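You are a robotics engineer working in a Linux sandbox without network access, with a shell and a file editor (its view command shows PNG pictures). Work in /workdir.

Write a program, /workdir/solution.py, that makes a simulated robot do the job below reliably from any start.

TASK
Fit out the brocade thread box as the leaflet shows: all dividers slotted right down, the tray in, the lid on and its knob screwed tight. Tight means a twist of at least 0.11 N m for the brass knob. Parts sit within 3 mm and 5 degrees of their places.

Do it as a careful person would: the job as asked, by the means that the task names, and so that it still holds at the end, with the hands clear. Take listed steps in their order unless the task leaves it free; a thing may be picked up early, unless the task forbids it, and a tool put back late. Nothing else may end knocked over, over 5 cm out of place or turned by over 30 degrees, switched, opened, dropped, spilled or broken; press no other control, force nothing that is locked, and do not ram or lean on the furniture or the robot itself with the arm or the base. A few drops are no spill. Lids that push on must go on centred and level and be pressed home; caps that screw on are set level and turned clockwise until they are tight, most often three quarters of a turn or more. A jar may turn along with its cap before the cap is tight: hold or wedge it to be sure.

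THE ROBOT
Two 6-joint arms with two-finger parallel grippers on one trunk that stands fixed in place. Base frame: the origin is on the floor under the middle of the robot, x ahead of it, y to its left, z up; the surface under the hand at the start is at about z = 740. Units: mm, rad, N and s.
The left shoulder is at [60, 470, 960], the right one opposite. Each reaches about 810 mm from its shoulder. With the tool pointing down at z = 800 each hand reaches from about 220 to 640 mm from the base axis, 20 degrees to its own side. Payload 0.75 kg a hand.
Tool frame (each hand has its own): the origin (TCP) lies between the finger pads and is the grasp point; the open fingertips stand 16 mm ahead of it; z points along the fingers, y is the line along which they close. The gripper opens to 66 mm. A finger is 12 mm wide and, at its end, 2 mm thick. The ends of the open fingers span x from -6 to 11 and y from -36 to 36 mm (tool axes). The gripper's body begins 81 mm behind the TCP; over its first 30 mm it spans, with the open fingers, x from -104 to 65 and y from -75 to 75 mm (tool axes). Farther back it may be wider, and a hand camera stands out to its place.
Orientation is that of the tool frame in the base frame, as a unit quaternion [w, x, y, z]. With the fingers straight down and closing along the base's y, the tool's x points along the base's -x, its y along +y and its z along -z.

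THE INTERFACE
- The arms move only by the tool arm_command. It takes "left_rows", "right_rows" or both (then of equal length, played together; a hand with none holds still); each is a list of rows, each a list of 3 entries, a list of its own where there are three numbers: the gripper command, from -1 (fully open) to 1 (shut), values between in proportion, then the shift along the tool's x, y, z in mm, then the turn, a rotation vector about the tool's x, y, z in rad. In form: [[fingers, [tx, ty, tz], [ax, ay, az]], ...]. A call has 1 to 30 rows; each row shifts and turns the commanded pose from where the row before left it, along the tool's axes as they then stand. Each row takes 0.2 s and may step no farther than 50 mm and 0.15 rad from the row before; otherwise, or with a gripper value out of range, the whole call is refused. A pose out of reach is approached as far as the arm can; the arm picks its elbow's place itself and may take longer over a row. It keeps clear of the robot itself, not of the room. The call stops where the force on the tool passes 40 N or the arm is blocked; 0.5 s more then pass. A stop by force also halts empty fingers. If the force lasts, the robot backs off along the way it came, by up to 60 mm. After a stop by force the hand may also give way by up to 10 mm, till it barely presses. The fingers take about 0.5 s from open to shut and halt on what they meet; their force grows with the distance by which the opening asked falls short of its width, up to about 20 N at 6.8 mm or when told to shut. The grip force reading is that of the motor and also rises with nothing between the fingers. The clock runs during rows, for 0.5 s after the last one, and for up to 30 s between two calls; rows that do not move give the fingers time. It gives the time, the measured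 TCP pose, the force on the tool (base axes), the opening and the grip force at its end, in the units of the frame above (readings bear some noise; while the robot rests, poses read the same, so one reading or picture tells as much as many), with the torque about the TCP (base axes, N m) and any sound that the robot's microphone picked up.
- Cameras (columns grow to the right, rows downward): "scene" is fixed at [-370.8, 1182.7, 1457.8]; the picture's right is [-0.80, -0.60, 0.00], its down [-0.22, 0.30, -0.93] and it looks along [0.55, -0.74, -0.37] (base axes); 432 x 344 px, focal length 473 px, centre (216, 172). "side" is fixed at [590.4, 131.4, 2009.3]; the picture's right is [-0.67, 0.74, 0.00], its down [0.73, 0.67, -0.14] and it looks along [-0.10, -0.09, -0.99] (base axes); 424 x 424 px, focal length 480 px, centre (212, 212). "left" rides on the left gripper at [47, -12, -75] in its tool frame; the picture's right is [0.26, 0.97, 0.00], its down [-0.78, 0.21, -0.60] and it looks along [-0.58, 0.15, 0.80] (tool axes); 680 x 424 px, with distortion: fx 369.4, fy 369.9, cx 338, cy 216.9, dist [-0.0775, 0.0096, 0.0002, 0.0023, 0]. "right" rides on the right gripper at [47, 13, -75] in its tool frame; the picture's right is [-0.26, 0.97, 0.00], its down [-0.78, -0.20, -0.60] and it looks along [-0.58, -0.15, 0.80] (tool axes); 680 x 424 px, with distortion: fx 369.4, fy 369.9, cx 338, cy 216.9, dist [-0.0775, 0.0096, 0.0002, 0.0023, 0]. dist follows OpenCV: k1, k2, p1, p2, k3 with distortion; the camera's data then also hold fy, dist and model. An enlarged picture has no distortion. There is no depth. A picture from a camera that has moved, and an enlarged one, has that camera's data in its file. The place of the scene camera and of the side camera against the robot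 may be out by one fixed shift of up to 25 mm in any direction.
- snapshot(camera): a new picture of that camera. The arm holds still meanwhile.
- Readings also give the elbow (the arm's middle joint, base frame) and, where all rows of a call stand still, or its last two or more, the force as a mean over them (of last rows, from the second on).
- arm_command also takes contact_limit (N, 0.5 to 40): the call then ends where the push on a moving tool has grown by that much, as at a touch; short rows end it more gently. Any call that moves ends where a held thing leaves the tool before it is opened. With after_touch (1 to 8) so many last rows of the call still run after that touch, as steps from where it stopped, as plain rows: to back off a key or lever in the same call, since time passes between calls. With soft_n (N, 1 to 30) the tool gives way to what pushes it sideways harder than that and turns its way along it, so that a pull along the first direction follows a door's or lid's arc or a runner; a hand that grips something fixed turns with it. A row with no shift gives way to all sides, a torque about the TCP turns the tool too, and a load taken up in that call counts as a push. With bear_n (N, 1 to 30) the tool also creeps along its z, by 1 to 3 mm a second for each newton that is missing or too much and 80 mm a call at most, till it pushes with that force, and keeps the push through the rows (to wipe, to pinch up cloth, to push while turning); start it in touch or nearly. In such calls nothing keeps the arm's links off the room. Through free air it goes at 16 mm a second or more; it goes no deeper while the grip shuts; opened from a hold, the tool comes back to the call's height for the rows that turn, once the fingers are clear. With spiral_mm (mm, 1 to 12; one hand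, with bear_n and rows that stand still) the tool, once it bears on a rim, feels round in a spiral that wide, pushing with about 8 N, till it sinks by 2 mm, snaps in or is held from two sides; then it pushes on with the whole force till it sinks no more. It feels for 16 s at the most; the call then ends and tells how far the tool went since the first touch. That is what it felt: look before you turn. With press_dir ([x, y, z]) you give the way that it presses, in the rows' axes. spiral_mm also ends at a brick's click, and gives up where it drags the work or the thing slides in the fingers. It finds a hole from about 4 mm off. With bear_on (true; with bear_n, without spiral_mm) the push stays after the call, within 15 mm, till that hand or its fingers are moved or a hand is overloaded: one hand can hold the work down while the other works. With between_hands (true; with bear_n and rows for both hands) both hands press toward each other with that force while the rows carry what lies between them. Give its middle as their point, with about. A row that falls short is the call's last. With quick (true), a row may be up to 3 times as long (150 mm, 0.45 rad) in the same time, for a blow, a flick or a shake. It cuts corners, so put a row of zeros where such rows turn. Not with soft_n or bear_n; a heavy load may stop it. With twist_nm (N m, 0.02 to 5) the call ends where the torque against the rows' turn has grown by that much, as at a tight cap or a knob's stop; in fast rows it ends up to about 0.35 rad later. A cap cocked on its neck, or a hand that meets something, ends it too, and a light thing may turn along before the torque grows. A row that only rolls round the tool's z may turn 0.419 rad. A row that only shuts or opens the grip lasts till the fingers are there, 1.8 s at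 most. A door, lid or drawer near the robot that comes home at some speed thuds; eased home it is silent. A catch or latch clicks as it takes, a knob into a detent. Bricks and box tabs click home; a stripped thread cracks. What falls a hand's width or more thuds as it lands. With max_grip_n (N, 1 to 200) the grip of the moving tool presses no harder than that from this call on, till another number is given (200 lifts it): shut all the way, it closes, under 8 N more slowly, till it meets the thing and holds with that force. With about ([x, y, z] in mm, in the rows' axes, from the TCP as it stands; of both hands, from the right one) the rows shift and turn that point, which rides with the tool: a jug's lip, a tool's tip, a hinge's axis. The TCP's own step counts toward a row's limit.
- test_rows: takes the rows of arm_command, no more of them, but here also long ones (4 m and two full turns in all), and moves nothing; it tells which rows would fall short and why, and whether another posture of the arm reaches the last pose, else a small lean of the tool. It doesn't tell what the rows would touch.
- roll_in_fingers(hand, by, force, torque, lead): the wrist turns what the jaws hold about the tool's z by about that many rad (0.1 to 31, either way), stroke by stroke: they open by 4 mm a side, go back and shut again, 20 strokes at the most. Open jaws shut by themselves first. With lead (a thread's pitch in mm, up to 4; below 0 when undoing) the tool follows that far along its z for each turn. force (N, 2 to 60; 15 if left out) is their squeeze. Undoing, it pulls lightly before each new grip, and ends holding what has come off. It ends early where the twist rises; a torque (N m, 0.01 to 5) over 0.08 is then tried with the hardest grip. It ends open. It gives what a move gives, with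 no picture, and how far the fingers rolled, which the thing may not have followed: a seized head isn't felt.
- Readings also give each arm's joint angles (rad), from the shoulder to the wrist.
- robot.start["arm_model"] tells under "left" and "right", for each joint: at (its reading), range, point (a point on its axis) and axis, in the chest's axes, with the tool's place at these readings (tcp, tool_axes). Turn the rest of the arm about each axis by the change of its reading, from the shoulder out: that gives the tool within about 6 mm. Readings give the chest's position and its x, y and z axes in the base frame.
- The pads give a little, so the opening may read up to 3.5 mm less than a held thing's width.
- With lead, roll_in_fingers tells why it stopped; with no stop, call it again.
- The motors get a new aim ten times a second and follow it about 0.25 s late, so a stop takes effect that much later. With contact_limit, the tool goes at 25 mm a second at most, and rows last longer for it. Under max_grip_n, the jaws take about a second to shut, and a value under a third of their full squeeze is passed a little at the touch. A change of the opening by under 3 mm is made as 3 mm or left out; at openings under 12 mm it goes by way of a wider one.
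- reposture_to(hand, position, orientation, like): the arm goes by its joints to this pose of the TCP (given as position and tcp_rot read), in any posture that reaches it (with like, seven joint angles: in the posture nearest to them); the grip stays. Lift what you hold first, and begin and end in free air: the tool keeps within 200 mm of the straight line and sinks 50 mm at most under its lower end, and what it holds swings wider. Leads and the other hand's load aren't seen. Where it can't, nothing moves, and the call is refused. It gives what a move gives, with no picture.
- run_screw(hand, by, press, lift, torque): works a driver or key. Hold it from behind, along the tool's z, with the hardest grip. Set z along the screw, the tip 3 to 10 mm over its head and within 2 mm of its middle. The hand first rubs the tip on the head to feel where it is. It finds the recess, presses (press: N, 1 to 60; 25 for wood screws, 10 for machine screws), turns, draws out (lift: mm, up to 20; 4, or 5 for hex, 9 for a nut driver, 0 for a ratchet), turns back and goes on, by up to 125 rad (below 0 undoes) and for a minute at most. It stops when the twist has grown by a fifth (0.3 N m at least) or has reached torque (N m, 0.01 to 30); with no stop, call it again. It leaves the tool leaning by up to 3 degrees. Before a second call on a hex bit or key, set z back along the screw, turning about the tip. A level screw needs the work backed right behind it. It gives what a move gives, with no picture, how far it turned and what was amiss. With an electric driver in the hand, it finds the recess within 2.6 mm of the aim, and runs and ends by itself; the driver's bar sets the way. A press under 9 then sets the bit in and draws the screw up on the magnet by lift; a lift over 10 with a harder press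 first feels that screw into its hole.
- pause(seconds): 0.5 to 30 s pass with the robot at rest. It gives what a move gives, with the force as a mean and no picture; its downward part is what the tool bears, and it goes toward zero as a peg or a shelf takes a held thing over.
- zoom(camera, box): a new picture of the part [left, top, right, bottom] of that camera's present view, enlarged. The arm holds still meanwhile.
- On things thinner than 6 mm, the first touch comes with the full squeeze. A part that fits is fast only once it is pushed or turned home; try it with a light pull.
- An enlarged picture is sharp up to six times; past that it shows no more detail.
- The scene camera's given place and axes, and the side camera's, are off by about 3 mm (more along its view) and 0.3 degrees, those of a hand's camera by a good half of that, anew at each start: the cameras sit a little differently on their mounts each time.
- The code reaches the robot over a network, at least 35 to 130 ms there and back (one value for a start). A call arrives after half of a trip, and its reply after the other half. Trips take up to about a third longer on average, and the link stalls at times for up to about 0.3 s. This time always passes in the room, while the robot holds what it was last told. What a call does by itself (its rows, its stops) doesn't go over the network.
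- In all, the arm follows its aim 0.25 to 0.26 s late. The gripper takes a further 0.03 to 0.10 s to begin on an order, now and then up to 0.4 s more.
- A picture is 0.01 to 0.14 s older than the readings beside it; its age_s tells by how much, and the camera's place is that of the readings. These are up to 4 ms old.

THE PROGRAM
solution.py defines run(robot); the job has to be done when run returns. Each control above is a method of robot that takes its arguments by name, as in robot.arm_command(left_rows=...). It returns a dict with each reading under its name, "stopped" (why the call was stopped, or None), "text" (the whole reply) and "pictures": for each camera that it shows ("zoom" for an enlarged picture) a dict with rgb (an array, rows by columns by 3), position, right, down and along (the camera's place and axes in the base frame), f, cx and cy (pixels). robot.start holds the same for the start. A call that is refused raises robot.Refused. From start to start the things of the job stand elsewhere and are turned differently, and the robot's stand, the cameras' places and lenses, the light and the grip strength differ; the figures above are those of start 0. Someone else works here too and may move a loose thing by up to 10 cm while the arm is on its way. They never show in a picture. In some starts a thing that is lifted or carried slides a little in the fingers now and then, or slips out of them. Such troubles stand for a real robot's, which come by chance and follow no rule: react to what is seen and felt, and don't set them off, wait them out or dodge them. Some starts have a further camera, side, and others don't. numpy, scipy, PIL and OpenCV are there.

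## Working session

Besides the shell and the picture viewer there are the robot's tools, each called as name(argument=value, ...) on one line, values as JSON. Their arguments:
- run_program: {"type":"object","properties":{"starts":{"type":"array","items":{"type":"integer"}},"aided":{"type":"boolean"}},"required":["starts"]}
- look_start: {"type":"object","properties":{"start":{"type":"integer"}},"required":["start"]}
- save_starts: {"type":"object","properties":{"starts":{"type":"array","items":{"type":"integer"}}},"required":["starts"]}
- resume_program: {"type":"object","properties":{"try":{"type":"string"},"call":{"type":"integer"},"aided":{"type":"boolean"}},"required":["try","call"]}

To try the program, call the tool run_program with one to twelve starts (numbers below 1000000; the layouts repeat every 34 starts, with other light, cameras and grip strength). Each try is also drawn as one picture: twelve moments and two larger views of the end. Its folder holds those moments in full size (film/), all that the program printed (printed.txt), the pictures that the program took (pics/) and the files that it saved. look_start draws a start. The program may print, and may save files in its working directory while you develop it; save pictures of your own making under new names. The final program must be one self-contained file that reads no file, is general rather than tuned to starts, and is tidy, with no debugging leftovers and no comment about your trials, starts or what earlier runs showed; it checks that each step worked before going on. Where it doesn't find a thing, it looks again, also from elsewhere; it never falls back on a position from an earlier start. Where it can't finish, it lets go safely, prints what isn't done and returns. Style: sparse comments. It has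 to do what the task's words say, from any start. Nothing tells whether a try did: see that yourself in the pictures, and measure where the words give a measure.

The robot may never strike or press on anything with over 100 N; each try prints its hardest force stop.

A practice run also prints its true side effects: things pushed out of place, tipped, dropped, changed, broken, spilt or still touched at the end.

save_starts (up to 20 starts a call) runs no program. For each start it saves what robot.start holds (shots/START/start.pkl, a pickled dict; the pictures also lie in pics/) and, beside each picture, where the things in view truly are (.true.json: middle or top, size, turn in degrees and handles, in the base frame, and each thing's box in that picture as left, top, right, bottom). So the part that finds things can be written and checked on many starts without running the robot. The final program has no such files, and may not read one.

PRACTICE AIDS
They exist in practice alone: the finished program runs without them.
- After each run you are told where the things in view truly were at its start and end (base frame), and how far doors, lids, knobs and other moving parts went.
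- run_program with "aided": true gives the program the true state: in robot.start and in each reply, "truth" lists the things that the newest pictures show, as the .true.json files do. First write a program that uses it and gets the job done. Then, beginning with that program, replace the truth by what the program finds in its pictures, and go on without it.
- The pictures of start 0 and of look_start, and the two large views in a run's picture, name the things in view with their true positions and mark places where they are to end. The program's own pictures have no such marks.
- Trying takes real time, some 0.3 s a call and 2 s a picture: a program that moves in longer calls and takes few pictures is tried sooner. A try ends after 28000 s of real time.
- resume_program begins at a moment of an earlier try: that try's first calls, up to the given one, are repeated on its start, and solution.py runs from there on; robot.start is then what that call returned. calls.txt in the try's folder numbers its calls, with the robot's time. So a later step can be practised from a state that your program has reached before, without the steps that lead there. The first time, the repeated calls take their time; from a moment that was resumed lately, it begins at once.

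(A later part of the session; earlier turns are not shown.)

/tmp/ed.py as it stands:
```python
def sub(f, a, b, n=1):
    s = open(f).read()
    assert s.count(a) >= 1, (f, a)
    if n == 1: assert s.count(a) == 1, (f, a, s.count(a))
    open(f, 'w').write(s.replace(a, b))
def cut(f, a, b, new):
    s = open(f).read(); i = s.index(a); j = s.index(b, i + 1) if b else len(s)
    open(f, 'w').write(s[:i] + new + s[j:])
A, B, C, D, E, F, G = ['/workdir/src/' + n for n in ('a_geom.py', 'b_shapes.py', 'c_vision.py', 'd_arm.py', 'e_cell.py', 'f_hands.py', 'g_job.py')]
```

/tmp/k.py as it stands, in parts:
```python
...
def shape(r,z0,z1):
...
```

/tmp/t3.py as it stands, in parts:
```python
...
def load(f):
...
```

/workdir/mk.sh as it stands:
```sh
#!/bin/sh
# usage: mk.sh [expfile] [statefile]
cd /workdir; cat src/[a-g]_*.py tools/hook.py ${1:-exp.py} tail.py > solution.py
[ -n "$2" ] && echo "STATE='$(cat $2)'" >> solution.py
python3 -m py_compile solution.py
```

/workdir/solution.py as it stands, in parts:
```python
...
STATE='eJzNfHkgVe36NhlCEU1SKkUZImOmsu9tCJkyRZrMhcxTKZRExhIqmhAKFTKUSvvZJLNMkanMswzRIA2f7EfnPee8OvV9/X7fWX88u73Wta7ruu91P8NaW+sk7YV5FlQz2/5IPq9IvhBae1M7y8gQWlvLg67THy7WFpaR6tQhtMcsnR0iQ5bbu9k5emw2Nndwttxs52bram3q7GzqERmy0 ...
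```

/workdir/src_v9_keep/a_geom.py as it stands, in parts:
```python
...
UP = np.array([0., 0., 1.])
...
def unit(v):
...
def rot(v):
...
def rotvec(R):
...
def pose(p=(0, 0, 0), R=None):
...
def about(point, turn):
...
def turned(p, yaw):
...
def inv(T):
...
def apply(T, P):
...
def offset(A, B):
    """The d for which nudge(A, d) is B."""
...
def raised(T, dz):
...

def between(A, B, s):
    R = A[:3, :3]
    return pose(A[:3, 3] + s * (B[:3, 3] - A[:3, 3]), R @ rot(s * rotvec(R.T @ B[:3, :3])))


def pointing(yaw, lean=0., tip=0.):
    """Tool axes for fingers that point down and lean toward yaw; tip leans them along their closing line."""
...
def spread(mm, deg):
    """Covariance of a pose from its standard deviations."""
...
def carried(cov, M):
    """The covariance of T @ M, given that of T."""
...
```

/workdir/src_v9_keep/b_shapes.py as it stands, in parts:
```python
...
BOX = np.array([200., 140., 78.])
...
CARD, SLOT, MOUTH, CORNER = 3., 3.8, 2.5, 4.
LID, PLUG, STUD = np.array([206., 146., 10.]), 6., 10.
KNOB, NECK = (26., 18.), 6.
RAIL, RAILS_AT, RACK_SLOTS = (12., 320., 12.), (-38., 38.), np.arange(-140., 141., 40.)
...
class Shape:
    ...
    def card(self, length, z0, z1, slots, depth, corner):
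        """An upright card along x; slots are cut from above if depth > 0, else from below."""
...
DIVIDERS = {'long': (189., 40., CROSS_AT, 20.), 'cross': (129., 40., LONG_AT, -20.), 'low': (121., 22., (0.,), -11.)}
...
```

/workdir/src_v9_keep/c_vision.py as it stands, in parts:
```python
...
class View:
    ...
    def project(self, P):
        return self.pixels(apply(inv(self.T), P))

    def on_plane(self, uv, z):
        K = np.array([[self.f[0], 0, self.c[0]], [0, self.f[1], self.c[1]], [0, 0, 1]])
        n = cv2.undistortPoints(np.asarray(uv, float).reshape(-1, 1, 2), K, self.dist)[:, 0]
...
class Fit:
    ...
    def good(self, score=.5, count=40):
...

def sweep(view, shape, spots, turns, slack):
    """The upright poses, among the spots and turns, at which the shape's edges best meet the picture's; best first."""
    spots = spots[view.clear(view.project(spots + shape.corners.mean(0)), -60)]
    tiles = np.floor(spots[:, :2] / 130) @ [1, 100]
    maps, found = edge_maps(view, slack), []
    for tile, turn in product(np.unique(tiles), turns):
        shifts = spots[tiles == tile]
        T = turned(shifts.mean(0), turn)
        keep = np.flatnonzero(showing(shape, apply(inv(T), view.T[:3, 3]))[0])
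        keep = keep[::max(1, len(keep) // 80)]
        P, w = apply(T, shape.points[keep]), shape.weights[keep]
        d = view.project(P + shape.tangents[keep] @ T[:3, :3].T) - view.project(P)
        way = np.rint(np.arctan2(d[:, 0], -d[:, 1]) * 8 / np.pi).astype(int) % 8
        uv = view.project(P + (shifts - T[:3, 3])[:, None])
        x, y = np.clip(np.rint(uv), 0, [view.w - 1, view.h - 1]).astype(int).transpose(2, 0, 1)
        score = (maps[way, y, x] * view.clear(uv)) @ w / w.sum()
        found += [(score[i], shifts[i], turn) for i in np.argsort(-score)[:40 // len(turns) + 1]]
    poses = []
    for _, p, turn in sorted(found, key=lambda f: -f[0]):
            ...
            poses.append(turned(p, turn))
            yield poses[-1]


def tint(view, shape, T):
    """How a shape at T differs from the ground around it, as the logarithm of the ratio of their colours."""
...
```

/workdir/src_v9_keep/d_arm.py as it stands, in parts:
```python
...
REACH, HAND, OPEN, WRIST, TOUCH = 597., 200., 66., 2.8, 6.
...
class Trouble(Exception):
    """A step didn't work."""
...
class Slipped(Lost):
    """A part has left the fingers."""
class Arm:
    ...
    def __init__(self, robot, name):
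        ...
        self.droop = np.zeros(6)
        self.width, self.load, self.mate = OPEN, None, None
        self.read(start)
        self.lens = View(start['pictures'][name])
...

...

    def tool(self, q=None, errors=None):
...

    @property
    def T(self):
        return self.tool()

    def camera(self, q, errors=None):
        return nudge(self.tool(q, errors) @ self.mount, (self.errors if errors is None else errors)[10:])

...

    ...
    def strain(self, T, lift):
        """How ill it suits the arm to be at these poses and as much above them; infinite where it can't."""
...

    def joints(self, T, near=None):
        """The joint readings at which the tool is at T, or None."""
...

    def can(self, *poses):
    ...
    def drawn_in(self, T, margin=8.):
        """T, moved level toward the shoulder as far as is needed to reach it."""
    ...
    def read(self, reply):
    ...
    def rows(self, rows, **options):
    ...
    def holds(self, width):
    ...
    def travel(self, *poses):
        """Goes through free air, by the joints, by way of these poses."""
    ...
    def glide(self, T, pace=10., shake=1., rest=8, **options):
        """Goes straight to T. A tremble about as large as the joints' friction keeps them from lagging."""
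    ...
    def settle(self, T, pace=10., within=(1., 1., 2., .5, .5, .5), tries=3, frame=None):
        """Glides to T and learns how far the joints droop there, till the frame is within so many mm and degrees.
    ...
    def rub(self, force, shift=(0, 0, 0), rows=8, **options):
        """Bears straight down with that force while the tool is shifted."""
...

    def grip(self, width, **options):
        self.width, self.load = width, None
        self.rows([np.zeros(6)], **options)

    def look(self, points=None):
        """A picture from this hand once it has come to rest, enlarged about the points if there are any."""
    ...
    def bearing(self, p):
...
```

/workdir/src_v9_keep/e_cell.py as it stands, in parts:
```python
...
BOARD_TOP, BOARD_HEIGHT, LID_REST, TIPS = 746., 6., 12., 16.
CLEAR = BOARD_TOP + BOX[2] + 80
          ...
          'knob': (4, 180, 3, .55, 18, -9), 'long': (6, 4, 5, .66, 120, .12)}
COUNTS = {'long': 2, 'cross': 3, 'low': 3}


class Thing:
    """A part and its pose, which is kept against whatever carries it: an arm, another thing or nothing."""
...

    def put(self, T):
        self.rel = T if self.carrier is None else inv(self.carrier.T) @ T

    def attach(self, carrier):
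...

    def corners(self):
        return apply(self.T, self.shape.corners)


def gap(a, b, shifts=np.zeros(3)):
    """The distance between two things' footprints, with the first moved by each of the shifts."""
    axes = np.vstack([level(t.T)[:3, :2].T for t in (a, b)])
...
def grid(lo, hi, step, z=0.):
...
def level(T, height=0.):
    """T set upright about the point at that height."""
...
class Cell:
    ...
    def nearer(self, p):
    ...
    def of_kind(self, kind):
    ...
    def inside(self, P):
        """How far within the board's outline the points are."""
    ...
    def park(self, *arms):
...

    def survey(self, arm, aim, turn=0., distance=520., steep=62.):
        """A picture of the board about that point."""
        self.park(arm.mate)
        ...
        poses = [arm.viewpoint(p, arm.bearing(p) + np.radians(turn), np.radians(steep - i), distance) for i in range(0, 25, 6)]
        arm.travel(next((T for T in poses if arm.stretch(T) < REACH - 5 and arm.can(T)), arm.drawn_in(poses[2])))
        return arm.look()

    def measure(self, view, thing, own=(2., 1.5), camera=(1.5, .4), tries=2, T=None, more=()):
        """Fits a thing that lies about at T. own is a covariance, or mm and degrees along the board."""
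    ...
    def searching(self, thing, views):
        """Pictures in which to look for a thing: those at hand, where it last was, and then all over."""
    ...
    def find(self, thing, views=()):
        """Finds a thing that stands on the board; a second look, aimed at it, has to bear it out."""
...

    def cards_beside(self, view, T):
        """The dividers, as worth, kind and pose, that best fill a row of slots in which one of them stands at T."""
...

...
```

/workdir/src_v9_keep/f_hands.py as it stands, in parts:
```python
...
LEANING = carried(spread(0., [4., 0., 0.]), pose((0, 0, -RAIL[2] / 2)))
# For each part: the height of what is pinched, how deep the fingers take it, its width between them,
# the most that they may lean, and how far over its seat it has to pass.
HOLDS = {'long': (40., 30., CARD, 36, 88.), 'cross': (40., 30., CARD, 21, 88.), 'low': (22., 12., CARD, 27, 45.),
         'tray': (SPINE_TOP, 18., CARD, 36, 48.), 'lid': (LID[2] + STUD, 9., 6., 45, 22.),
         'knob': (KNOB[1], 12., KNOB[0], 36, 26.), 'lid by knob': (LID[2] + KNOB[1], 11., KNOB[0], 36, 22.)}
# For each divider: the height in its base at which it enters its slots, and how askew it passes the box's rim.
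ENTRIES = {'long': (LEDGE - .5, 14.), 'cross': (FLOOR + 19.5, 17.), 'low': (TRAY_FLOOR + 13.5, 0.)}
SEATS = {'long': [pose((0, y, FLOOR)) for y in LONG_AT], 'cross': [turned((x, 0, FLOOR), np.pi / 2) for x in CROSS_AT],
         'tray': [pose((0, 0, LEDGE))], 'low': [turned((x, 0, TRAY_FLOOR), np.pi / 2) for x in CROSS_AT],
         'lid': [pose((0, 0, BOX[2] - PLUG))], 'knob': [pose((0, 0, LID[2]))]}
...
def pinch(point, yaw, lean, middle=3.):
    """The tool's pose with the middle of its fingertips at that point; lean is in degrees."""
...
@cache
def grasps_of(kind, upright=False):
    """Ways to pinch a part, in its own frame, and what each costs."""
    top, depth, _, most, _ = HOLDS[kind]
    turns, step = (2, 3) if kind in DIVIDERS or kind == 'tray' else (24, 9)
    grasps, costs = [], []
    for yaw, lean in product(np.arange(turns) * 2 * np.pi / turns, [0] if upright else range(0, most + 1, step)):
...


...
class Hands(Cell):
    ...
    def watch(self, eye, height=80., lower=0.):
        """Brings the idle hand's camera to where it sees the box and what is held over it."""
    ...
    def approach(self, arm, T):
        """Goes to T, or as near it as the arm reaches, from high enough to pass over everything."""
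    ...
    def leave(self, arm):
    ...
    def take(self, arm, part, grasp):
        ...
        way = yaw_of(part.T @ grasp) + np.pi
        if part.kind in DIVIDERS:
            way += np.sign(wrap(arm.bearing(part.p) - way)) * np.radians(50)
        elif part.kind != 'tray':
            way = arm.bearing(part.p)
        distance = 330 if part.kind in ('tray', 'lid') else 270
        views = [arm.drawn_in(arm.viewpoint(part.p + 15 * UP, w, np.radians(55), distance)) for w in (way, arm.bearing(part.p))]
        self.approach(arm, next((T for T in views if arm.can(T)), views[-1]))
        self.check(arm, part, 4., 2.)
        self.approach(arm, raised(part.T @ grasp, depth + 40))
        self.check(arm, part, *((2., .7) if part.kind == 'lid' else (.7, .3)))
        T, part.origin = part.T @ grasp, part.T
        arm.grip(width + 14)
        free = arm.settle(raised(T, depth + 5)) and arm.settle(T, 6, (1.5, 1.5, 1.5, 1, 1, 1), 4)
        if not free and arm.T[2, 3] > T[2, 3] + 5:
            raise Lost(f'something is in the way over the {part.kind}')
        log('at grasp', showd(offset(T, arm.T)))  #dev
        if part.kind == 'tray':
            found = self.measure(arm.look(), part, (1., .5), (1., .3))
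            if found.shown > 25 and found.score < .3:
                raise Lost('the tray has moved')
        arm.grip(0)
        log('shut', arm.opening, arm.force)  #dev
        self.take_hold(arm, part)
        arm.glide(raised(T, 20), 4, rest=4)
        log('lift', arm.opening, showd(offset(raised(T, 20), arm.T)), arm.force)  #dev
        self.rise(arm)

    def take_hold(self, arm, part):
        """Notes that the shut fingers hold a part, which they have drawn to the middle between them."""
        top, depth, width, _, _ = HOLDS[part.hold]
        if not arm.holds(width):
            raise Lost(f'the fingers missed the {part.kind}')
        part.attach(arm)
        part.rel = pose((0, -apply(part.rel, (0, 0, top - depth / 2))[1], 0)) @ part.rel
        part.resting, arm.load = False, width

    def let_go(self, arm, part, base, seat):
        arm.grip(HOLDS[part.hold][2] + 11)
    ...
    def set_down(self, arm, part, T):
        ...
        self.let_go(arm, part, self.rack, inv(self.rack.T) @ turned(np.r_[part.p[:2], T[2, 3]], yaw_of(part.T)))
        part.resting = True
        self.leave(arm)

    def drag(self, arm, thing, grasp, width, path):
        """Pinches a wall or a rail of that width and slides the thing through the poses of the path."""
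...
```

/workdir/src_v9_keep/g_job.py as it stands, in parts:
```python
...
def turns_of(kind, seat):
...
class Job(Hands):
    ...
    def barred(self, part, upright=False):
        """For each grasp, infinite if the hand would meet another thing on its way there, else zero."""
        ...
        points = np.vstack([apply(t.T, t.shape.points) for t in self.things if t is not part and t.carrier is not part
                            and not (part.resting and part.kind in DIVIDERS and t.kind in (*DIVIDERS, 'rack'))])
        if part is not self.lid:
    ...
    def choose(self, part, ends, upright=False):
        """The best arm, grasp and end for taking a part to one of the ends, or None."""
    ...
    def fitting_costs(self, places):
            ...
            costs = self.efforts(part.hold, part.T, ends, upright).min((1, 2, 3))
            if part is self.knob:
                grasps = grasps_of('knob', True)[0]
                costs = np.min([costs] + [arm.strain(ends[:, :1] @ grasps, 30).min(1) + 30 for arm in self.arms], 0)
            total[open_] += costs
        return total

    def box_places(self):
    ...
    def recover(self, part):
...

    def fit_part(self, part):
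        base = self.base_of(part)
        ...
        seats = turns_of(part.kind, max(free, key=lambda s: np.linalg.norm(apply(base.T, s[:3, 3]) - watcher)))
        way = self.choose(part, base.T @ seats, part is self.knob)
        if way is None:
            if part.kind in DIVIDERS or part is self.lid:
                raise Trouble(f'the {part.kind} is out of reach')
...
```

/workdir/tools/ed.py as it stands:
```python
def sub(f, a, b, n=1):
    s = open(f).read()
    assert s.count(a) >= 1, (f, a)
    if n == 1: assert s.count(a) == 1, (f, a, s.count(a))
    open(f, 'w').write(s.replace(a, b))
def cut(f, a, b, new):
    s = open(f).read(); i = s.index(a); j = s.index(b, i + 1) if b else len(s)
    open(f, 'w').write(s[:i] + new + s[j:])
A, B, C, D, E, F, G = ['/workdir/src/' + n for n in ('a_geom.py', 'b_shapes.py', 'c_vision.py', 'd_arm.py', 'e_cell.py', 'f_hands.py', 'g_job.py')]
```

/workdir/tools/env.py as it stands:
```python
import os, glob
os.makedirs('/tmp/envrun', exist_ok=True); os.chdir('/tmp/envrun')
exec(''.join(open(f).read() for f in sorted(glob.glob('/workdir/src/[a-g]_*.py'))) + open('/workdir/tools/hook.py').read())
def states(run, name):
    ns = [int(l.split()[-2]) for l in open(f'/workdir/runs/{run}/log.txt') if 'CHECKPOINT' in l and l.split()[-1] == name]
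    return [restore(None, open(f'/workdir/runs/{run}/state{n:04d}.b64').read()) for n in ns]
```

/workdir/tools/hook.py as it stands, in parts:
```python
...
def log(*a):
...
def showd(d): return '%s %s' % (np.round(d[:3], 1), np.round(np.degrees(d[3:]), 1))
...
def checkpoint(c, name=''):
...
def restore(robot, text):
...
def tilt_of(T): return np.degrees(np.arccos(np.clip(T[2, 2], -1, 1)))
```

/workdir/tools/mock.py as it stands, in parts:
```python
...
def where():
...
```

```bash
cd /workdir; cat > /tmp/e1.py <<'E'
exec(open('/workdir/tools/ed.py').read())
# sweep: any attitude
sub(C, '''def sweep(view, shape, spots, turns, slack):
    """The upright poses, among the spots and turns, at which the shape's edges best meet the picture's; best first."""''',
'''def sweep(view, shape, spots, turns, slack, lie=np.eye(4)):
    """The poses, among the spots and turns, at which the shape's edges best meet the picture's; best first."""''')
sub(C, "        T = turned(shifts.mean(0), turn)\n", "        T = turned(shifts.mean(0), turn) @ lie\n")
sub(C, "(shifts - T[:3, 3])[:, None])", "(shifts - shifts.mean(0))[:, None])")
sub(C, "            yield poses[-1]\n", "            yield poses[-1] @ lie\n")
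# gentle grip
sub(D, "        self.width, self.load, self.mate = OPEN, None, None\n", "        self.width, self.load, self.mate, self.gentle = OPEN, None, None, False\n")
sub(D, '''    def grip(self, width, **options):
        self.width, self.load = width, None
        self.rows([np.zeros(6)], **options)
''', '''    def grip(self, width, gentle=False):
        options = {'max_grip_n': 5 if gentle else 200} if gentle != self.gentle else {}
        self.width, self.load, self.gentle = width, None, gentle
        self.rows([np.zeros(6)], **options)
''')
sub(E, '''    def corners(self):
        return apply(self.T, self.shape.corners)
''', '''    def corners(self):
        return apply(self.T, self.shape.corners)

    def middle(self, T=None):
        return apply(self.T if T is None else T, self.shape.corners.mean(0))
''')
sub(E, '''    def survey(self, arm, aim, turn=0., distance=520., steep=62.):
        """A picture of the board about that point."""''', '''    def survey(self, arm, aim, turn=0., distance=520., steep=62., points=None):
        """A picture of the board about that point."""''')
sub(E, '''arm.drawn_in(poses[2])))
        return arm.look()
''', '''arm.drawn_in(poses[2])))
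        return arm.look(points)
''')
sub(E, '''    def cards_beside(self, view, T):''', '''    def best_fallen(self, views, card, poses):
        """The best fit of a divider from any of these poses that has its colour and isn't one of its fellows."""
        middle, best = card.shape.corners.mean(0), Fit(None, None)
        fellows = [t.middle() for t in self.of_kind(card.kind) if t is not card]
        for T in poses:
            found = self.measure(views[0], card, carried(FALLEN, pose(-middle)), (1., .3), T=T, more=views[1:])
            apart = np.linalg.norm(fellows - card.middle(found.T), axis=1).min() > 14
            coloured = found.good(.5, 30) and tint(views[0], card.shape, found.T) @ card.shape.hue > .12
            if apart and coloured and found.score > best.score:
                best = found
        return best.T

    def find_fallen(self, card):
        """Finds a divider that has fallen, whether it stands, leans or lies."""
        middle, spots = card.shape.corners.mean(0), grid((200, -200), (820, 560), 6, self.floor + RAIL[2] / 2)
        spots = spots[self.inside(spots) > -70]
        for view in self.searching(card, ()):
            poses = [T for lie in (pose(), pose((0, middle[2], 0), rot([np.pi / 2, 0, 0])))
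                     for T in islice(sweep(view, card.shape, spots, np.radians(np.arange(0, 180, 5)), 5, lie), 12)]
            T = self.best_fallen([view], card, poses)
            if T is not None:
                p, corners = card.middle(T), apply(T, 1.3 * card.shape.corners)
                views = [self.survey(self.nearer(p), p, turn, 330, steep, corners) for turn, steep in ((-20, 70), (20, 50))]
                T = self.best_fallen(views, card, [T @ about(middle, (a, 0, 0)) for a in np.arange(12) * np.pi / 6])
            if T is not None:
                card.put(self.best_fallen(views, card, [T, T @ about(middle, (np.pi, 0, 0))]))
                return
        raise Trouble(f'a {card.kind} divider was not found again')

    def cards_beside(self, view, T):''')
sub(E, "COUNTS = {'long': 2, 'cross': 3, 'low': 3}\n", "COUNTS = {'long': 2, 'cross': 3, 'low': 3}\nFALLEN = spread(4., [12., 2., 3.])\n")
E
python3 /tmp/e1.py
cat > exp_drop.py <<'E'
def true_card(c, part):
    t = c.robot.snapshot(camera='scene')['truth']
    a = [a for a in t if a['name'].startswith(part.kind)]
    return min(a, key=lambda a: np.linalg.norm(a['centre'] - part.middle()))
def dropper(c, h, aside=(0, 0)):
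    real = c.rise
    def rise(a, z=CLEAR):
        if a.load:
            del c.rise
            T = a.tool(a.goal)
            U = a.drawn_in(raised(T, z - T[2, 3]))
            a.glide(between(T, U, (h - 20) / (z - T[2, 3])), 25, 0, 0)
            if any(aside): a.glide(pose((*aside, 0)) @ a.tool(a.goal), 20, 0, 0)
            log('DROP', '%.0f' % h)
            w = a.load
            a.grip(w + 4)
            a.glide(raised(a.tool(a.goal), 30), 25, 0, 0)
            a.grip(0)
            raise Slipped('let go on purpose')
        real(a, z)
    c.rise = rise
def fix(c):
    for a in c.arms: a.__dict__.setdefault('gentle', False)
def main(robot):
    c = restore(robot, STATE); fix(c)
    rng = np.random.default_rng(SEED)
    for part in [p for p in c.parts if p.kind in DIVIDERS]:
        ends = c.box.T @ turns_of(part.kind, SEATS[part.kind][0])
        arm, grasp, i = c.choose(part, ends)
        dropper(c, rng.uniform(25, 90))
        try:
            c.take(arm, part, grasp)
        except Trouble as e:
            log('trouble', e)
        c.__dict__.pop('rise', None)
        part.attach(c.rack); arm.width = OPEN; part.resting = False
        checkpoint(c, 'dropped')
        try:
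            t0 = _time.process_time()
            c.find_fallen(part)
            a = true_card(c, part)
            log('FOUND', part.kind, part.middle(), 'tilt %.0f up' % tilt_of(part.T), part.T[:3, 2], 'true', a['centre'], a['yaw'], a['tilt'], 'cpu %.0f' % (_time.process_time() - t0))
        except Trouble as e:
            log('trouble', e)
SEED = 2
E
./mk.sh exp_drop.py runs/049_start163/state0142.b64
```

```text
(no output)
```

resume_program(try="049_start163", call=142, aided=true)

```text
start 163: the program ran to its end; ended at 780 s after 261 calls; force stops 0; side effects: none; picture: runs/058_start163/film.png
truly, at the start (base frame, mm): low divider middle [315.0, 250.0, 757.0], turned -90.0 degrees; cross divider middle [355.0, 250.0, 766.0], turned -90.0 degrees; low divider middle [395.0, 250.0, 757.0], turned -90.0 degrees; cross divider middle [435.0, 250.0, 766.0], turned -90.0 degrees; long divider middle [475.0, 250.0, 766.0], turned -90.0 degrees; low divider middle [515.0, 250.0, 757.0], turned -90.0 degrees; cross divider middle [555.0, 250.0, 766.0], turned -90.0 degrees; long divider middle [595.0, 250.0, 766.0], turned -90.0 degrees; lift-out tray middle [365.0, -270.0, 759.0], turned -87.0 degrees; brocade lid middle [545.0, -270.0, 768.0], turned -92.0 degrees; brass knob middle [297.0, -133.0, 755.0], turned 143.0 degrees; brocade thread box middle [475.0, -10.0, 785.0], turned -90.0 degrees; cartonnage board middle [455.0, -10.0, 749.0], turned -90.0 degrees
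truly, at the end (base frame, mm): low divider middle [320.0, 251.0, 757.0], turned -90.0 degrees; cross divider middle [334.0, 254.0, 764.0], turned -90.0 degrees; low divider middle [411.0, 253.0, 756.0], turned -91.0 degrees; cross divider middle [458.0, 254.0, 756.0], turned -90.0 degrees; long divider middle [498.0, 252.0, 756.0], turned -90.0 degrees; low divider middle [532.0, 253.0, 756.0], turned -91.0 degrees; cross divider middle [577.0, 252.0, 759.0], turned -90.0 degrees; long divider middle [582.0, 251.0, 756.0], turned -91.0 degrees; lift-out tray middle [366.0, -269.0, 759.0], turned -87.0 degrees; brocade lid middle [546.0, -271.0, 768.0], turned -92.0 degrees; brass knob middle [299.0, -132.0, 755.0], turned 142.0 degrees; brocade thread box middle [343.0, 23.0, 785.0], turned -101.0 degrees; cartonnage board middle [459.0, -10.0, 749.0], turned -90.0 degrees
```

```bash
cd /workdir; grep -E "FOUND|DROP|trouble|Trace|Error|CHECKP" runs/058_start163/log.txt | cut -c1-200; grep -B2 FOUND runs/058_start163/log.txt | grep fit | cut -c1-90
```

```text
 302.6 c156 DROP 42
 305.9 c159 trouble let go on purpose
 305.9 c159 CHECKPOINT 159 dropped
 329.0 c171 FOUND long [583.53 250.68 753.49] tilt 89 up [-1.    0.03  0.01] true [580.0, 252.0, 756.0] -91.0 90 cpu 6
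 357.5 c185 DROP 44
 361.3 c188 trouble let go on purpose
 361.3 c188 CHECKPOINT 188 dropped
 380.0 c199 FOUND long [484.16 251.05 773.04] tilt 15 up [-0.26  0.    0.97] true [475.0, 252.0, 775.0] -90.0 0 cpu 7
 409.3 c213 DROP 78
 412.9 c216 trouble let go on purpose
 412.9 c216 CHECKPOINT 216 dropped
 431.0 c227 FOUND cross [557.32 251.83 771.6 ] tilt 2 up [ 0.03 -0.    1.  ] true [553.0, 253.0, 775.0] -90.0 2 cpu 7
 454.4 c239 DROP 31
 457.9 c242 trouble let go on purpose
 457.9 c242 CHECKPOINT 242 dropped
 477.9 c253 FOUND cross [459.02 253.22 755.28] tilt 87 up [ 1.   -0.01  0.05] true [456.0, 253.0, 758.0] -90.0 86 cpu 8
 503.7 c266 DROP 64
 507.4 c269 trouble let go on purpose
 507.4 c269 CHECKPOINT 269 dropped
 525.8 c280 FOUND cross [356.34 254.59 773.54] tilt 0 up [-0.01 -0.01  1.  ] true [353.0, 254.0, 775.0] -90.0 0 cpu 7
 553.1 c293 DROP 72
 556.5 c296 trouble let go on purpose
 556.5 c296 CHECKPOINT 296 dropped
 575.7 c307 FOUND low [534.98 252.21 753.91] tilt 90 up [ 1.   -0.03 -0.01] true [532.0, 253.0, 756.0] -91.0 90 cpu 7
 601.1 c320 DROP 37
 604.4 c323 trouble let go on purpose
 604.4 c323 CHECKPOINT 323 dropped
 623.6 c334 FOUND low [414.2  253.35 753.39] tilt 90 up [ 1.   -0.03 -0.01] true [411.0, 253.0, 756.0] -91.0 90 cpu 7
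 633.4 c340 trouble the low is not where it was
 633.4 c340 CHECKPOINT 340 dropped
 779.0 c403 FOUND low [282.57  44.43 742.58] tilt 119 up [-0.87  0.02 -0.49] true [320.0, 251.0, 757.0] -90.0 3 cpu 51
 329.0 c170   fit v045 long 0.73/175/200 [603.5 250.1 753.2] yaw 88.2 tilt 89.2 step [-0. 
 329.0 c170   fit v045 long 0.61/150/221 [563.7 251.4 753.7] yaw 88.2 tilt 90.9 step [ 0.1
 380.0 c198   fit v050 long 0.58/196/263 [489.4 251.  753.7] yaw 89.0 tilt 15.0 step [ 0. 
 380.0 c198   fit v050 long 0.54/192/279 [479.  250.7 792.2] yaw 89.0 tilt 163.8 step [-0.
 431.0 c226   fit v055 cross 0.78/294/300 [556.7 251.8 751.6] yaw 89.1 tilt 1.8 step [-0. 
 431.0 c226   fit v055 cross 0.64/234/295 [557.9 251.8 791.6] yaw 89.1 tilt 178.2 step [ 0
 477.9 c252   fit v060 cross 0.76/287/293 [439.  253.5 754.3] yaw 89.3 tilt 87.2 step [-0.
 477.9 c252   fit v060 cross 0.53/183/288 [478.6 252.9 756.9] yaw 89.1 tilt 96.6 step [-0.
 525.8 c279   fit v065 cross 0.66/253/293 [356.5 254.7 753.5] yaw 89.0 tilt 0.5 step [-0. 
 525.8 c279   fit v065 cross 0.53/200/287 [356.2 254.4 793.6] yaw 89.0 tilt 179.6 step [-0
 575.7 c306   fit v070 low 0.75/176/190 [524.  252.6 754. ] yaw 88.2 tilt 90.5 step [ 0.  
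 575.7 c306   fit v070 low 0.61/139/192 [546.  251.8 754.3] yaw 88.1 tilt 100.0 step [-0. 
 623.6 c333   fit v075 low 0.79/193/194 [403.2 253.6 753.5] yaw 88.6 tilt 90.4 step [ 0.  
 623.6 c333   fit v075 low 0.53/132/198 [425.5 253.  752.9] yaw 88.5 tilt 89.3 step [-0.  
 779.0 c402   fit v096 low 0.52/79/116 [271.7  48.3 741.9] yaw 88.7 tilt 114.4 step [ 4.5 
 779.0 c402   fit v096 low 0.56/70/106 [292.2  44.2 747.9] yaw 88.8 tilt 119.1 step [  0.9
```

```bash
cd /workdir; rm -f /tmp/m.png; R=runs/058_start163; grep -E "v049|v050" $R/log.txt | cut -c14-135 | tail -22; cat > /tmp/t2.py <<'E'
import pickle, cv2, numpy as np, sys
ims=[]
for n in sys.argv[2:]:
    d=pickle.load(open(f'{sys.argv[1]}/v{int(n):03d}.pkl','rb')); im=cv2.imdecode(d['pic']['rgb'],1)[:,:,::-1]
    ims.append(cv2.resize(im,(600,374)))
while len(ims)%2: ims.append(ims[0]*0)
cv2.imwrite('/tmp/m.png',np.vstack([np.hstack(ims[i:i+2]) for i in range(0,len(ims),2)]))
E
cp /tmp/t2.py tools/raw.py; python3 tools/raw.py $R 50 51 96 97
```

```text
 fit v049 long 0.23/40/136 [368.3 296.5 748.5] yaw 89.5 tilt 84.7 step [-1.5 -2.1  2.3] [-5.3 -0.4 -0.5] true [475.0, 252.
 fit v049 long 0.10/37/199 [438.1 267.1 750.7] yaw 89.3 tilt 89.7 step [-0.9  0.2  0.1] [-0.3 -0.7  0.5] true [475.0, 252.
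 fit v049 long 0.16/25/127 [400.7 296.  748.8] yaw 89.7 tilt 89.2 step [-2.  -1.8 -1.3] [-0.8 -0.3 -0.2] true [475.0, 252.
 fit v049 long 0.27/85/219 [682.2  39.2 749.4] yaw 90.6 tilt 90.8 step [-0.8 -1.1 -1.8] [ 0.8  0.6 -0.4] true [580.0, 252.
 fit v049 long 0.24/61/156 [453.6 221.2 746.1] yaw -0.8 tilt 83.0 step [-4.4 -4.5  0.8] [-7.  -0.8  0. ] true [475.0, 252.
 fit v049 long 0.08/15/104 [288.4  44.2 749.4] yaw 79.9 tilt 87.5 step [ 0.7 -1.2 -0. ] [-2.5 -0.1 -0.1] true [475.0, 252.
 fit v049 long 0.28/81/200 [398.8 224.9 749.5] yaw 89.6 tilt 93.3 step [-1.1 -1.  -3.2] [ 3.3 -0.4  0.8] true [475.0, 252.
 fit v049 long 0.17/28/133 [367.2 221.9 755.5] yaw 89.1 tilt 93.8 step [-10.1   5.    1.2] [ 3.8 -0.9 -0.8] true [475.0, 2
 fit v050 long 0.65/306/349 [479.1 251.4 752.2] yaw 89.0 tilt 0.1 step [-0.2  1.1  5.1] [-1.4 -0.4  0. ] true [475.0, 252.
 fit v050 long 0.65/308/349 [479.1 251.4 752.2] yaw 89.0 tilt 0.1 step [-0.1 -6.5  6.6] [-31.3  -0.4   0.1] true [475.0, 2
 fit v050 long 0.38/135/302 [446.3 251.8 767. ] yaw 88.8 tilt 72.5 step [ -0.4  16.4 -10.1] [11.2 -0.1 -0.3] true [475.0, 
 fit v050 long 0.25/141/368 [452.9 251.8 773.4] yaw 89.0 tilt 86.8 step [-0.3  5.7 -7.8] [-4.5 -0.1  0.4] true [475.0, 252
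 fit v050 long 0.30/136/364 [446.6 251.9 781.2] yaw 89.0 tilt 102.5 step [ -0.4  -5.5 -16.4] [-18.7   0.1   0.4] true [475
 fit v050 long 0.54/192/279 [479.  250.7 792.2] yaw 89.0 tilt 163.8 step [-1.1 10.7 -2.8] [12.6  0.3  0.2] true [475.0, 25
 fit v050 long 0.49/247/359 [479.  251.2 792.2] yaw 89.0 tilt 179.8 step [-0.5 -2.1 -5.1] [-1.4  0.5 -0. ] true [475.0, 25
 fit v050 long 0.49/247/359 [479.  251.2 792.2] yaw 89.0 tilt 179.8 step [ -0.5 -14.4  -0.7] [-31.4   0.4  -0.1] true [475
 fit v050 long 0.35/154/303 [481.9 251.  787.1] yaw 89.0 tilt 116.1 step [ -0.7 -16.9   9.2] [ 2.7  0.2 -0.3] true [475.0,
 fit v050 long 0.20/104/360 [494.7 251.1 773.7] yaw 89.4 tilt 93.5 step [-0.3 -7.   6. ] [-4.8 -0.4 -0.9] true [475.0, 252
 fit v050 long 0.26/109/359 [489.  250.8 760.7] yaw 89.0 tilt 69.1 step [-0.6  1.   9.5] [-10.4  -0.1  -0.3] true [475.0, 
 fit v050 long 0.55/233/329 [489.9 250.9 753.9] yaw 89.0 tilt 15.9 step [-0.4 -1.9  4. ] [12.8 -0.3 -0.2] true [475.0, 252
 fit v050 long 0.58/196/263 [489.4 251.  753.7] yaw 89.0 tilt 15.0 step [ 0.   0.6 -0. ] [ 0.9 -0.   0. ] true [475.0, 252
 fit v050 long 0.54/192/279 [479.  250.7 792.2] yaw 89.0 tilt 163.8 step [-0.4 -0.   0.2] [-0.2  0.   0. ] true [475.0, 25
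```

View /tmp/m.png

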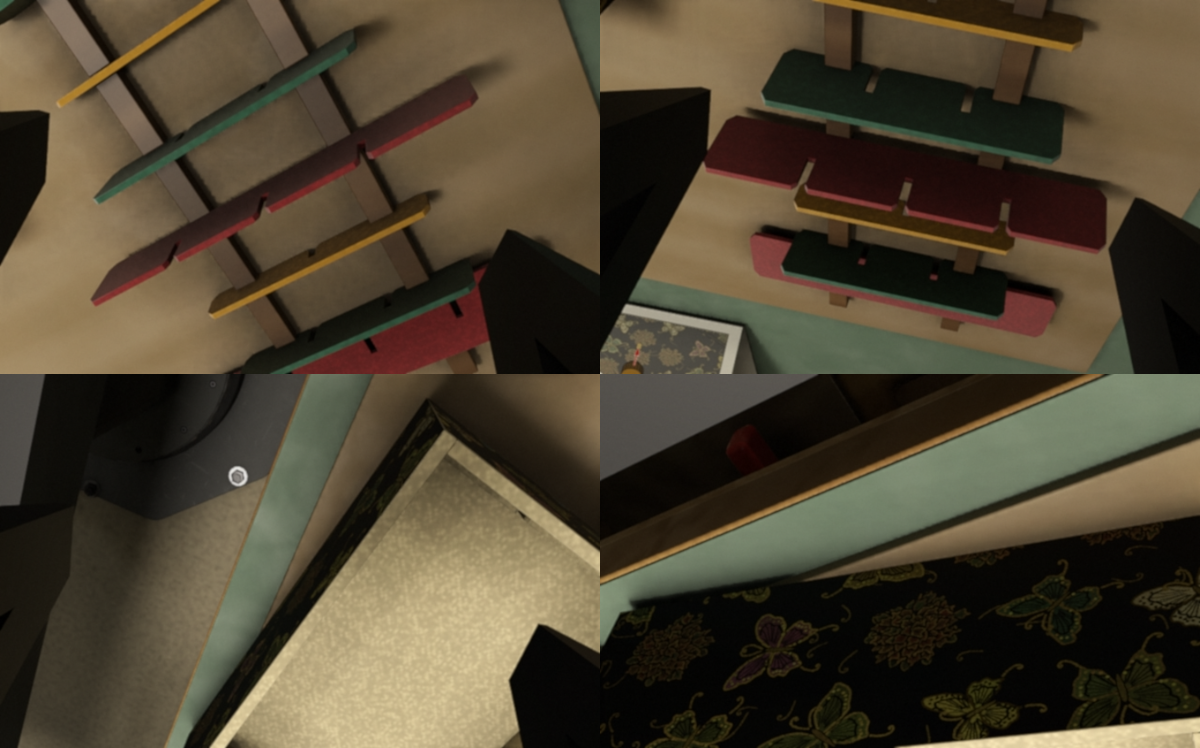

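```bash
cd /workdir; cat > /tmp/e2.py <<'E'
exec(open('/workdir/tools/ed.py').read())
cut(E, "    def best_fallen(self", "    def cards_beside(self", '''    def best_fallen(self, views, card, poses, least=(.58, 110)):
        """The best fit of a divider from any of these poses that has its colour and isn't one of its fellows."""
        loose, best = carried(FALLEN, pose(-card.shape.middle)), Fit(None, None)
        fellows = [t.middle for t in self.of_kind(card.kind) if t is not card]
        for T in poses:
            found = self.measure(views[0], card, loose, (1., .3), T=T, more=views[1:])
            if not found.good(*least) or found.score < best.score:
                continue
            apart = np.linalg.norm(fellows - apply(found.T, card.shape.middle), axis=1).min() > 14
            if apart and max(tint(view, card.shape, found.T) @ card.shape.hue for view in views) > .12:
                best = found
        return best.T

    def find_fallen(self, card):
        """Finds a divider that has fallen, whether it stands, leans or lies."""
        middle, spots = card.shape.middle, grid((200, -200), (820, 560), 6, self.floor + RAIL[2] / 2)
        spots, turns = spots[self.inside(spots) > -70], np.radians(np.arange(0, 180, 5))
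        for view in self.searching(card, ()):
            poses = [T for lie in (pose(), pose((0, middle[2], 0), rot([np.pi / 2, 0, 0])))
                     for T in islice(sweep(view, card.shape, spots, turns, 5, lie), 12)]
            T = self.best_fallen([view], card, poses, (.45, 40))
            if T is not None:
                p, corners = apply(T, middle), apply(T, 1.3 * card.shape.corners)
                views = [self.survey(self.nearer(p), p, turn, 330, steep, corners) for turn, steep in ((-20, 70), (20, 50))]
                T = self.best_fallen(views, card, [T @ about(middle, (a, 0, 0)) for a in np.arange(12) * np.pi / 6])
            if T is not None:
                card.put(self.best_fallen(views, card, [T, T @ about(middle, (np.pi, 0, 0))], (0, 0)))
                card.resting = False
                return
        raise Trouble(f'a {card.kind} divider was not found again')

''')
sub(E, '''    def corners(self):
        return apply(self.T, self.shape.corners)

    def middle(self, T=None):
        return apply(self.T if T is None else T, self.shape.corners.mean(0))
''', '''    def corners(self):
        return apply(self.T, self.shape.corners)
''')
sub(E, '''    def put(self, T):
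        self.rel''', '''    @property
    def middle(self):
        return apply(self.T, self.shape.middle)

    def put(self, T):
        self.rel''')
sub(B, "        return self\n\n\ndef box_shape", "        self.middle = (lo + hi) / 2\n        return self\n\n\ndef box_shape")
sub(C, "view.project(spots + shape.corners.mean(0))", "view.project(spots + shape.middle)")

sub(F, """'lid by knob': (LID[2] + KNOB[1], 11., KNOB[0], 36, 22.)}
""", """'lid by knob': (LID[2] + KNOB[1], 11., KNOB[0], 36, 22.),
         **{kind + BY_EDGES: (height, height, height, 24, 0.) for kind, (_, height, _, _) in DIVIDERS.items()}}
""")
sub(F, "# For each part: the height of what is pinched", "BY_EDGES, HALF_TURN = ' by edges', turned((0, 0, 0), np.pi)\n# For each part: the height of what is pinched")
sub(F, '''@cache
def grasps_of(kind, upright=False):
    """Ways to pinch a part, in its own frame, and what each costs."""
    top, depth, _, most, _ = HOLDS[kind]
''', '''def edge_grasps(kind):
    """Ways to take a lying divider by its edges, from either face, and what each costs."""
    length, height, _, _ = DIVIDERS[kind]
    ways = list(product((0, length / 2 - 11, 11 - length / 2), (1, -1), (0, np.pi), (0, 8, 16, 24)))
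    grasps = [pose((x, 0, height / 2), rot([face * np.pi / 2, 0, 0])) @ pinch(-5 * UP, yaw, lean) for x, face, yaw, lean in ways]
    return np.array(grasps), np.array([abs(x) / 10 + lean / 4 for x, _, _, lean in ways])


def end_grasps(kind):
    """Ways to pinch a divider's end, along its length."""
    length, height, _, _ = DIVIDERS[kind]
    return [pose((end * (length / 2 - 20), 0, height / 2), rot([0, end * np.pi / 2, 0])) @ pinch((0, 0, 0), yaw, 0)
            for end, yaw in product((1, -1), (0, np.pi))]


@cache
def grasps_of(kind, upright=False):
    """Ways to pinch a part, in its own frame, and what each costs."""
    if kind.endswith(BY_EDGES):
        return edge_grasps(kind.removesuffix(BY_EDGES))
    top, depth, _, most, _ = HOLDS[kind]
''')
sub(F, '''        arm.grip(0)
        log('shut', arm.opening, arm.force)  #dev
''', '''        arm.grip(0, gentle=part.hold.endswith(BY_EDGES))
        log('shut', arm.opening, arm.force)  #dev
''')
sub(F, '''    def let_go(self, arm, part, base, seat):''', '''    def meeting(self, card, grasps):
        """The poses of the hand that holds a divider and of the other, which is to take it by one of the grasps."""
        giver, taker = card.carrier, card.carrier.mate
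        ways = product((330, 410, 490), (-60, 0, 60), (980, 1060, 1140), (-.5, 0, .5), (.5, .8, 1.1), np.arange(12) * np.pi / 6)
        gives = np.array([pose(p, pointing(giver.bearing(p) + yaw, lean) @ rot([0, 0, roll])) for *p, yaw, lean, roll in ways])
        steps = card.rel @ np.array(grasps)
        takes = gives[:, None] @ steps
        apart = np.linalg.norm(steps[:, :3, 3] - 120 * (steps[:, :3, 2] - UP), axis=1)
        costs = giver.unease(gives)[:, None] + taker.unease(takes) + 2 * (apart.max() - apart)
        for index in np.argsort(costs, axis=None)[:np.isfinite(costs).sum()]:
            i, g = np.unravel_index(index, costs.shape)
            if all(arm.can(T, backed(T, 120)) for arm, T in ((giver, gives[i]), (taker, takes[i, g]))):
                log('meeting', costs[i, g], apart, g, gives[i][:3, 3], gives[i][:3, 2], takes[i, g][:3, 2], giver.joints(gives[i]), taker.joints(takes[i, g]))  #dev
                return gives[i], grasps[g]
        raise Trouble('the hands have no place to meet')

    def hand_over(self, card, grasps):
        """Passes a divider to the other hand, which pinches its faces."""
        giver, taker = card.carrier, card.carrier.mate
        T, grasp = self.meeting(card, grasps)
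        self.park(taker)
        giver.travel(T)
        giver.settle(T)
        taker.width = OPEN
        taker.travel(backed(card.T @ grasp, 120))
        for attempt in range(3):
            for T in (backed(card.T @ grasp @ about((0, 0, TIPS), (.4, 0, 0)), 100), backed(card.T @ grasp, 55)):
                taker.glide(T, 15)
                found = self.measure(taker.look(), card, spread(3., 2.), (.5, .1))
                if found.good(.45, 20):
                    card.put(found.T)
            T = card.T @ grasp
            taker.grip(CARD + 22)
            taker.settle(backed(T, 40), 8)
            taker.settle(T, 6)
            taker.grip(0)
            log('passed', taker.opening, showd(offset(T, taker.T)), taker.force, giver.force)  #dev
            if taker.holds(CARD):
                giver.grip(giver.load + 16)
                card.hold = card.kind
                self.take_hold(taker, card)
                giver.glide(backed(giver.tool(giver.goal), 110), 12, 0, 0)
                giver.width = OPEN
                return self.park(giver)
            taker.grip(OPEN)
            taker.glide(backed(T, 55))
        raise Trouble(f'the {taker.name} hand could not take a divider over')

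    def let_go(self, arm, part, base, seat):''')
sub(A, '''def between(A, B, s):''', '''def backed(T, distance):
    return T @ pose((0, 0, -distance))


def between(A, B, s):''')
sub(D, '''    def joints(self, T, near=None):''', '''    def unease(self, T):
        """The strain at poses in which the hand leans far, with what leaning across the arm's plane adds."""
        across = unit(np.cross(UP, T[..., :3, 3] - self.shoulder))
        return self.strain(T, 0) + 40 * (T[..., :3, 2] * across).sum(-1) ** 2 + 40 * (1 + T[..., 2, 2]) ** 2

    def joints(self, T, near=None):''')

sub(G, "not (part.resting and part.kind in DIVIDERS and t.kind in (*DIVIDERS, 'rack'))])", "not (part.hold in DIVIDERS and t.kind in (*DIVIDERS, 'rack') and not t.done)])")
cut(G, "        part.resting = True\n        if part.kind in DIVIDERS:\n            view", "    def fit_part", '''        if part.kind in DIVIDERS:
            part.hold = part.kind
            self.find_fallen(part)
        else:
            part.resting = True
            self.find(part)

    def take_lying(self, arm, card, grasp):
        """Lifts a lying divider by its edges and takes it back from the other hand by that grasp.

        If the fingers have no room beside it, it is only pushed clear, and the result is false."""
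        card.hold, lying = card.kind + BY_EDGES, card.T
        grasps, costs = grasps_of(card.hold)
        costs = costs + arm.strain(lying @ grasps, 30) + np.where((lying @ grasps)[:, 2, 2] < -.75, 0, np.inf)
        for shift in sorted(grid((-28, -28), (29, 29), 7), key=np.linalg.norm):
            card.put(pose(shift) @ lying)
            free = costs + self.barred(card)
            if np.isfinite(free).any():
                break
        else:
            raise Trouble(f'a fallen {card.kind} divider cannot be reached')
        card.put(lying)
        log('lying', shift, free.min(), grasps[free.argmin()][:3, 3])  #dev
        self.park(arm.mate)
        if shift.any():
            self.push(arm, card, shift + 4 * unit(shift), lying @ grasps[costs.argmin()])
            self.recover(card)
            return False
        self.take(arm, card, grasps[free.argmin()])
        self.hand_over(card, end_grasps(card.kind))
        self.hand_over(card, [grasp, HALF_TURN @ grasp])
        # A divider is the same when turned end for end.
        card.rel = min((card.rel, card.rel @ HALF_TURN), key=lambda rel: np.linalg.norm(rotvec((rel @ grasp)[:3, :3])))
        return True

''')
sub(G, '''        way = self.choose(part, base.T @ seats, part is self.knob)
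        if way is None:
''', '''        fallen = part.kind in DIVIDERS and part.T[2, 2] < .85
        way = self.choose(Thing(part.kind, part.home, self.rack) if fallen else part, base.T @ seats, part is self.knob)
        if way is None:
''') if 0 else None
sub(F, '''    def drag(self, arm, thing, grasp, width, path):''', '''    def push(self, arm, card, shift, T):
        """Slides a lying divider by that shift, with the shut fingertips on the middle of its face; T turns the hand."""
        T = pose(card.middle + CARD / 2 * UP - apply(T, (3, 0, TIPS))) @ T
        self.approach(arm, raised(T, 50))
        arm.grip(0)
        arm.settle(raised(T, 5), 6)
        arm.rub(3.)
        arm.rub(3., shift, 12)
        self.leave(arm)

    def drag(self, arm, thing, grasp, width, path):''')
E
python3 /tmp/e2.py; grep -n "origin" src/*.py
```

```text
src/e_cell.py:22:        self.resting, self.done, self.origin = True, False, T
src/f_hands.py:122:        T, part.origin = part.T @ grasp, part.T
src/g_job.py:372:                self.set_down(arm, part, part.origin)
```

```bash
cd /workdir; cat > /tmp/e3.py <<'E'
exec(open('/workdir/tools/ed.py').read())
sub(G, '''        way = self.choose(part, base.T @ seats, part is self.knob)
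        if way is None:
''', '''        lying = part.kind in DIVIDERS and part.T[2, 2] < .85
        way = self.choose(Thing(part.kind, level(part.T)) if lying else part, base.T @ seats, part is self.knob)
        if way is None:
''')
sub(G, '''        if part is self.knob:
            self.park(arm.mate)
        else:
            self.watch(arm.mate)
        self.take(arm, part, grasp)
''', '''        if lying and not self.take_lying(arm, part, grasp):
            return False
        if part is self.knob:
            self.park(arm.mate)
        else:
            self.watch(arm.mate)
        if not lying:
            self.take(arm, part, grasp)
''')
sub(E, "T = self.best_fallen([view], card, poses, (.45, 40))", "T = self.best_fallen([view], card, [card.T] + poses, (.45, 40))")
sub(F, '''                card.hold = card.kind
                self.take_hold(taker, card)
''', '''                card.hold = card.kind
                card.origin = raised(card.T, self.box.p[2] + BOX[2] - card.corners()[:, 2].min())
                self.take_hold(taker, card)
''')
E
python3 /tmp/e3.py
sed -i 's/part\.middle()/part.middle/g' exp_drop.py
python3 - <<'E'
s=open('/workdir/exp_drop.py').read()
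open('/workdir/tools/dropper.py','w').write(s[:s.index('def main')])
E
cat > /tmp/t3.py <<'E'
exec(open('/workdir/tools/env.py').read())
c = states('058_start163', 'dropped')[0]
def log(*a): print(*a)
for part in (c.parts[0], c.parts[2], c.parts[7]):
    part.hold = part.kind + BY_EDGES
    gs, cs = grasps_of(part.hold)
    for g in (gs[0], gs[2], gs[17], gs[21]):
        part.carrier, part.rel = c.left, inv(g)
        t0 = _time.time(); T, e = c.meeting(part, end_grasps(part.kind))
        part.carrier, part.rel = c.right, inv(e)
        f = grasps_of(part.kind)[0][3]
        c.meeting(part, [f, HALF_TURN @ f]); print('%.1f s' % (_time.time() - t0))
    break
E
python3 /tmp/t3.py
```

```text
meeting 26.686465665493586 [245.41 245.41 250.5  250.5 ] 1 [ 330.    0. 1140.] [ 0.36 -0.62 -0.7 ] [ 0.13  0.77 -0.62] [ 1.03  0.13  1.33  0.06  0.91 -0.54] [ 0.82 -0.05  1.46  0.49  1.    0.38]
meeting 25.565123903250125 [257.56 230.04] 0 [ 330.    0. 1140.] [ 0.36  0.62 -0.7 ] [ 0.08 -0.86 -0.5 ] [ 1.08  0.14  1.34 -0.07  0.86 -0.51] [ 0.68  0.07  1.74  1.11  0.81 -1.81]
0.2 s
meeting 30.170285887450227 [275.86 275.86 216.72 216.72] 1 [ 330.    0. 1140.] [ 0.36 -0.62 -0.7 ] [ 0.03  0.91 -0.41] [ 1.03  0.13  1.33  0.06  0.91 -0.54] [ 0.67 -0.08  1.7   1.01  0.93 -0.13]
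meeting 25.565123903250125 [257.56 230.04] 0 [ 330.    0. 1140.] [ 0.36  0.62 -0.7 ] [ 0.08 -0.86 -0.5 ] [ 1.08  0.14  1.34 -0.07  0.86 -0.51] [ 0.68  0.07  1.74  1.11  0.81 -1.81]
0.2 s
meeting 23.515751511025435 [193.31 193.31 306.99 306.99] 3 [ 330.   60. 1140.] [ 0.04 -0.48 -0.88] [ 0.44  0.72 -0.53] [0.85 0.2  1.12 0.34 1.44 2.  ] [ 1.19 -0.26  1.61 -0.23  0.78  1.48]
meeting 46.391135153720754 [233.3  260.47] 1 [ 330.  -60. 1060.] [ 0.06  0.71 -0.7 ] [ 0.81 -0.53 -0.25] [0.83 0.06 1.71 0.59 0.81 1.1 ] [ 1.26  0.26  1.96 -1.89  0.79  1.56]
0.3 s
meeting 24.26344067787342 [171.07 171.07 336.16 336.16] 3 [ 330.   60. 1140.] [ 0.06 -0.71 -0.7 ] [ 0.44  0.74 -0.52] [ 0.78  0.04  1.45  0.61  1.08 -1.36] [ 1.18 -0.27  1.64 -0.21  0.74  1.31]
meeting 46.391135153720754 [233.3  260.47] 1 [ 330.  -60. 1060.] [ 0.06  0.71 -0.7 ] [ 0.81 -0.53 -0.25] [0.83 0.06 1.71 0.59 0.81 1.1 ] [ 1.26  0.26  1.96 -1.89  0.79  1.56]
0.3 s
```

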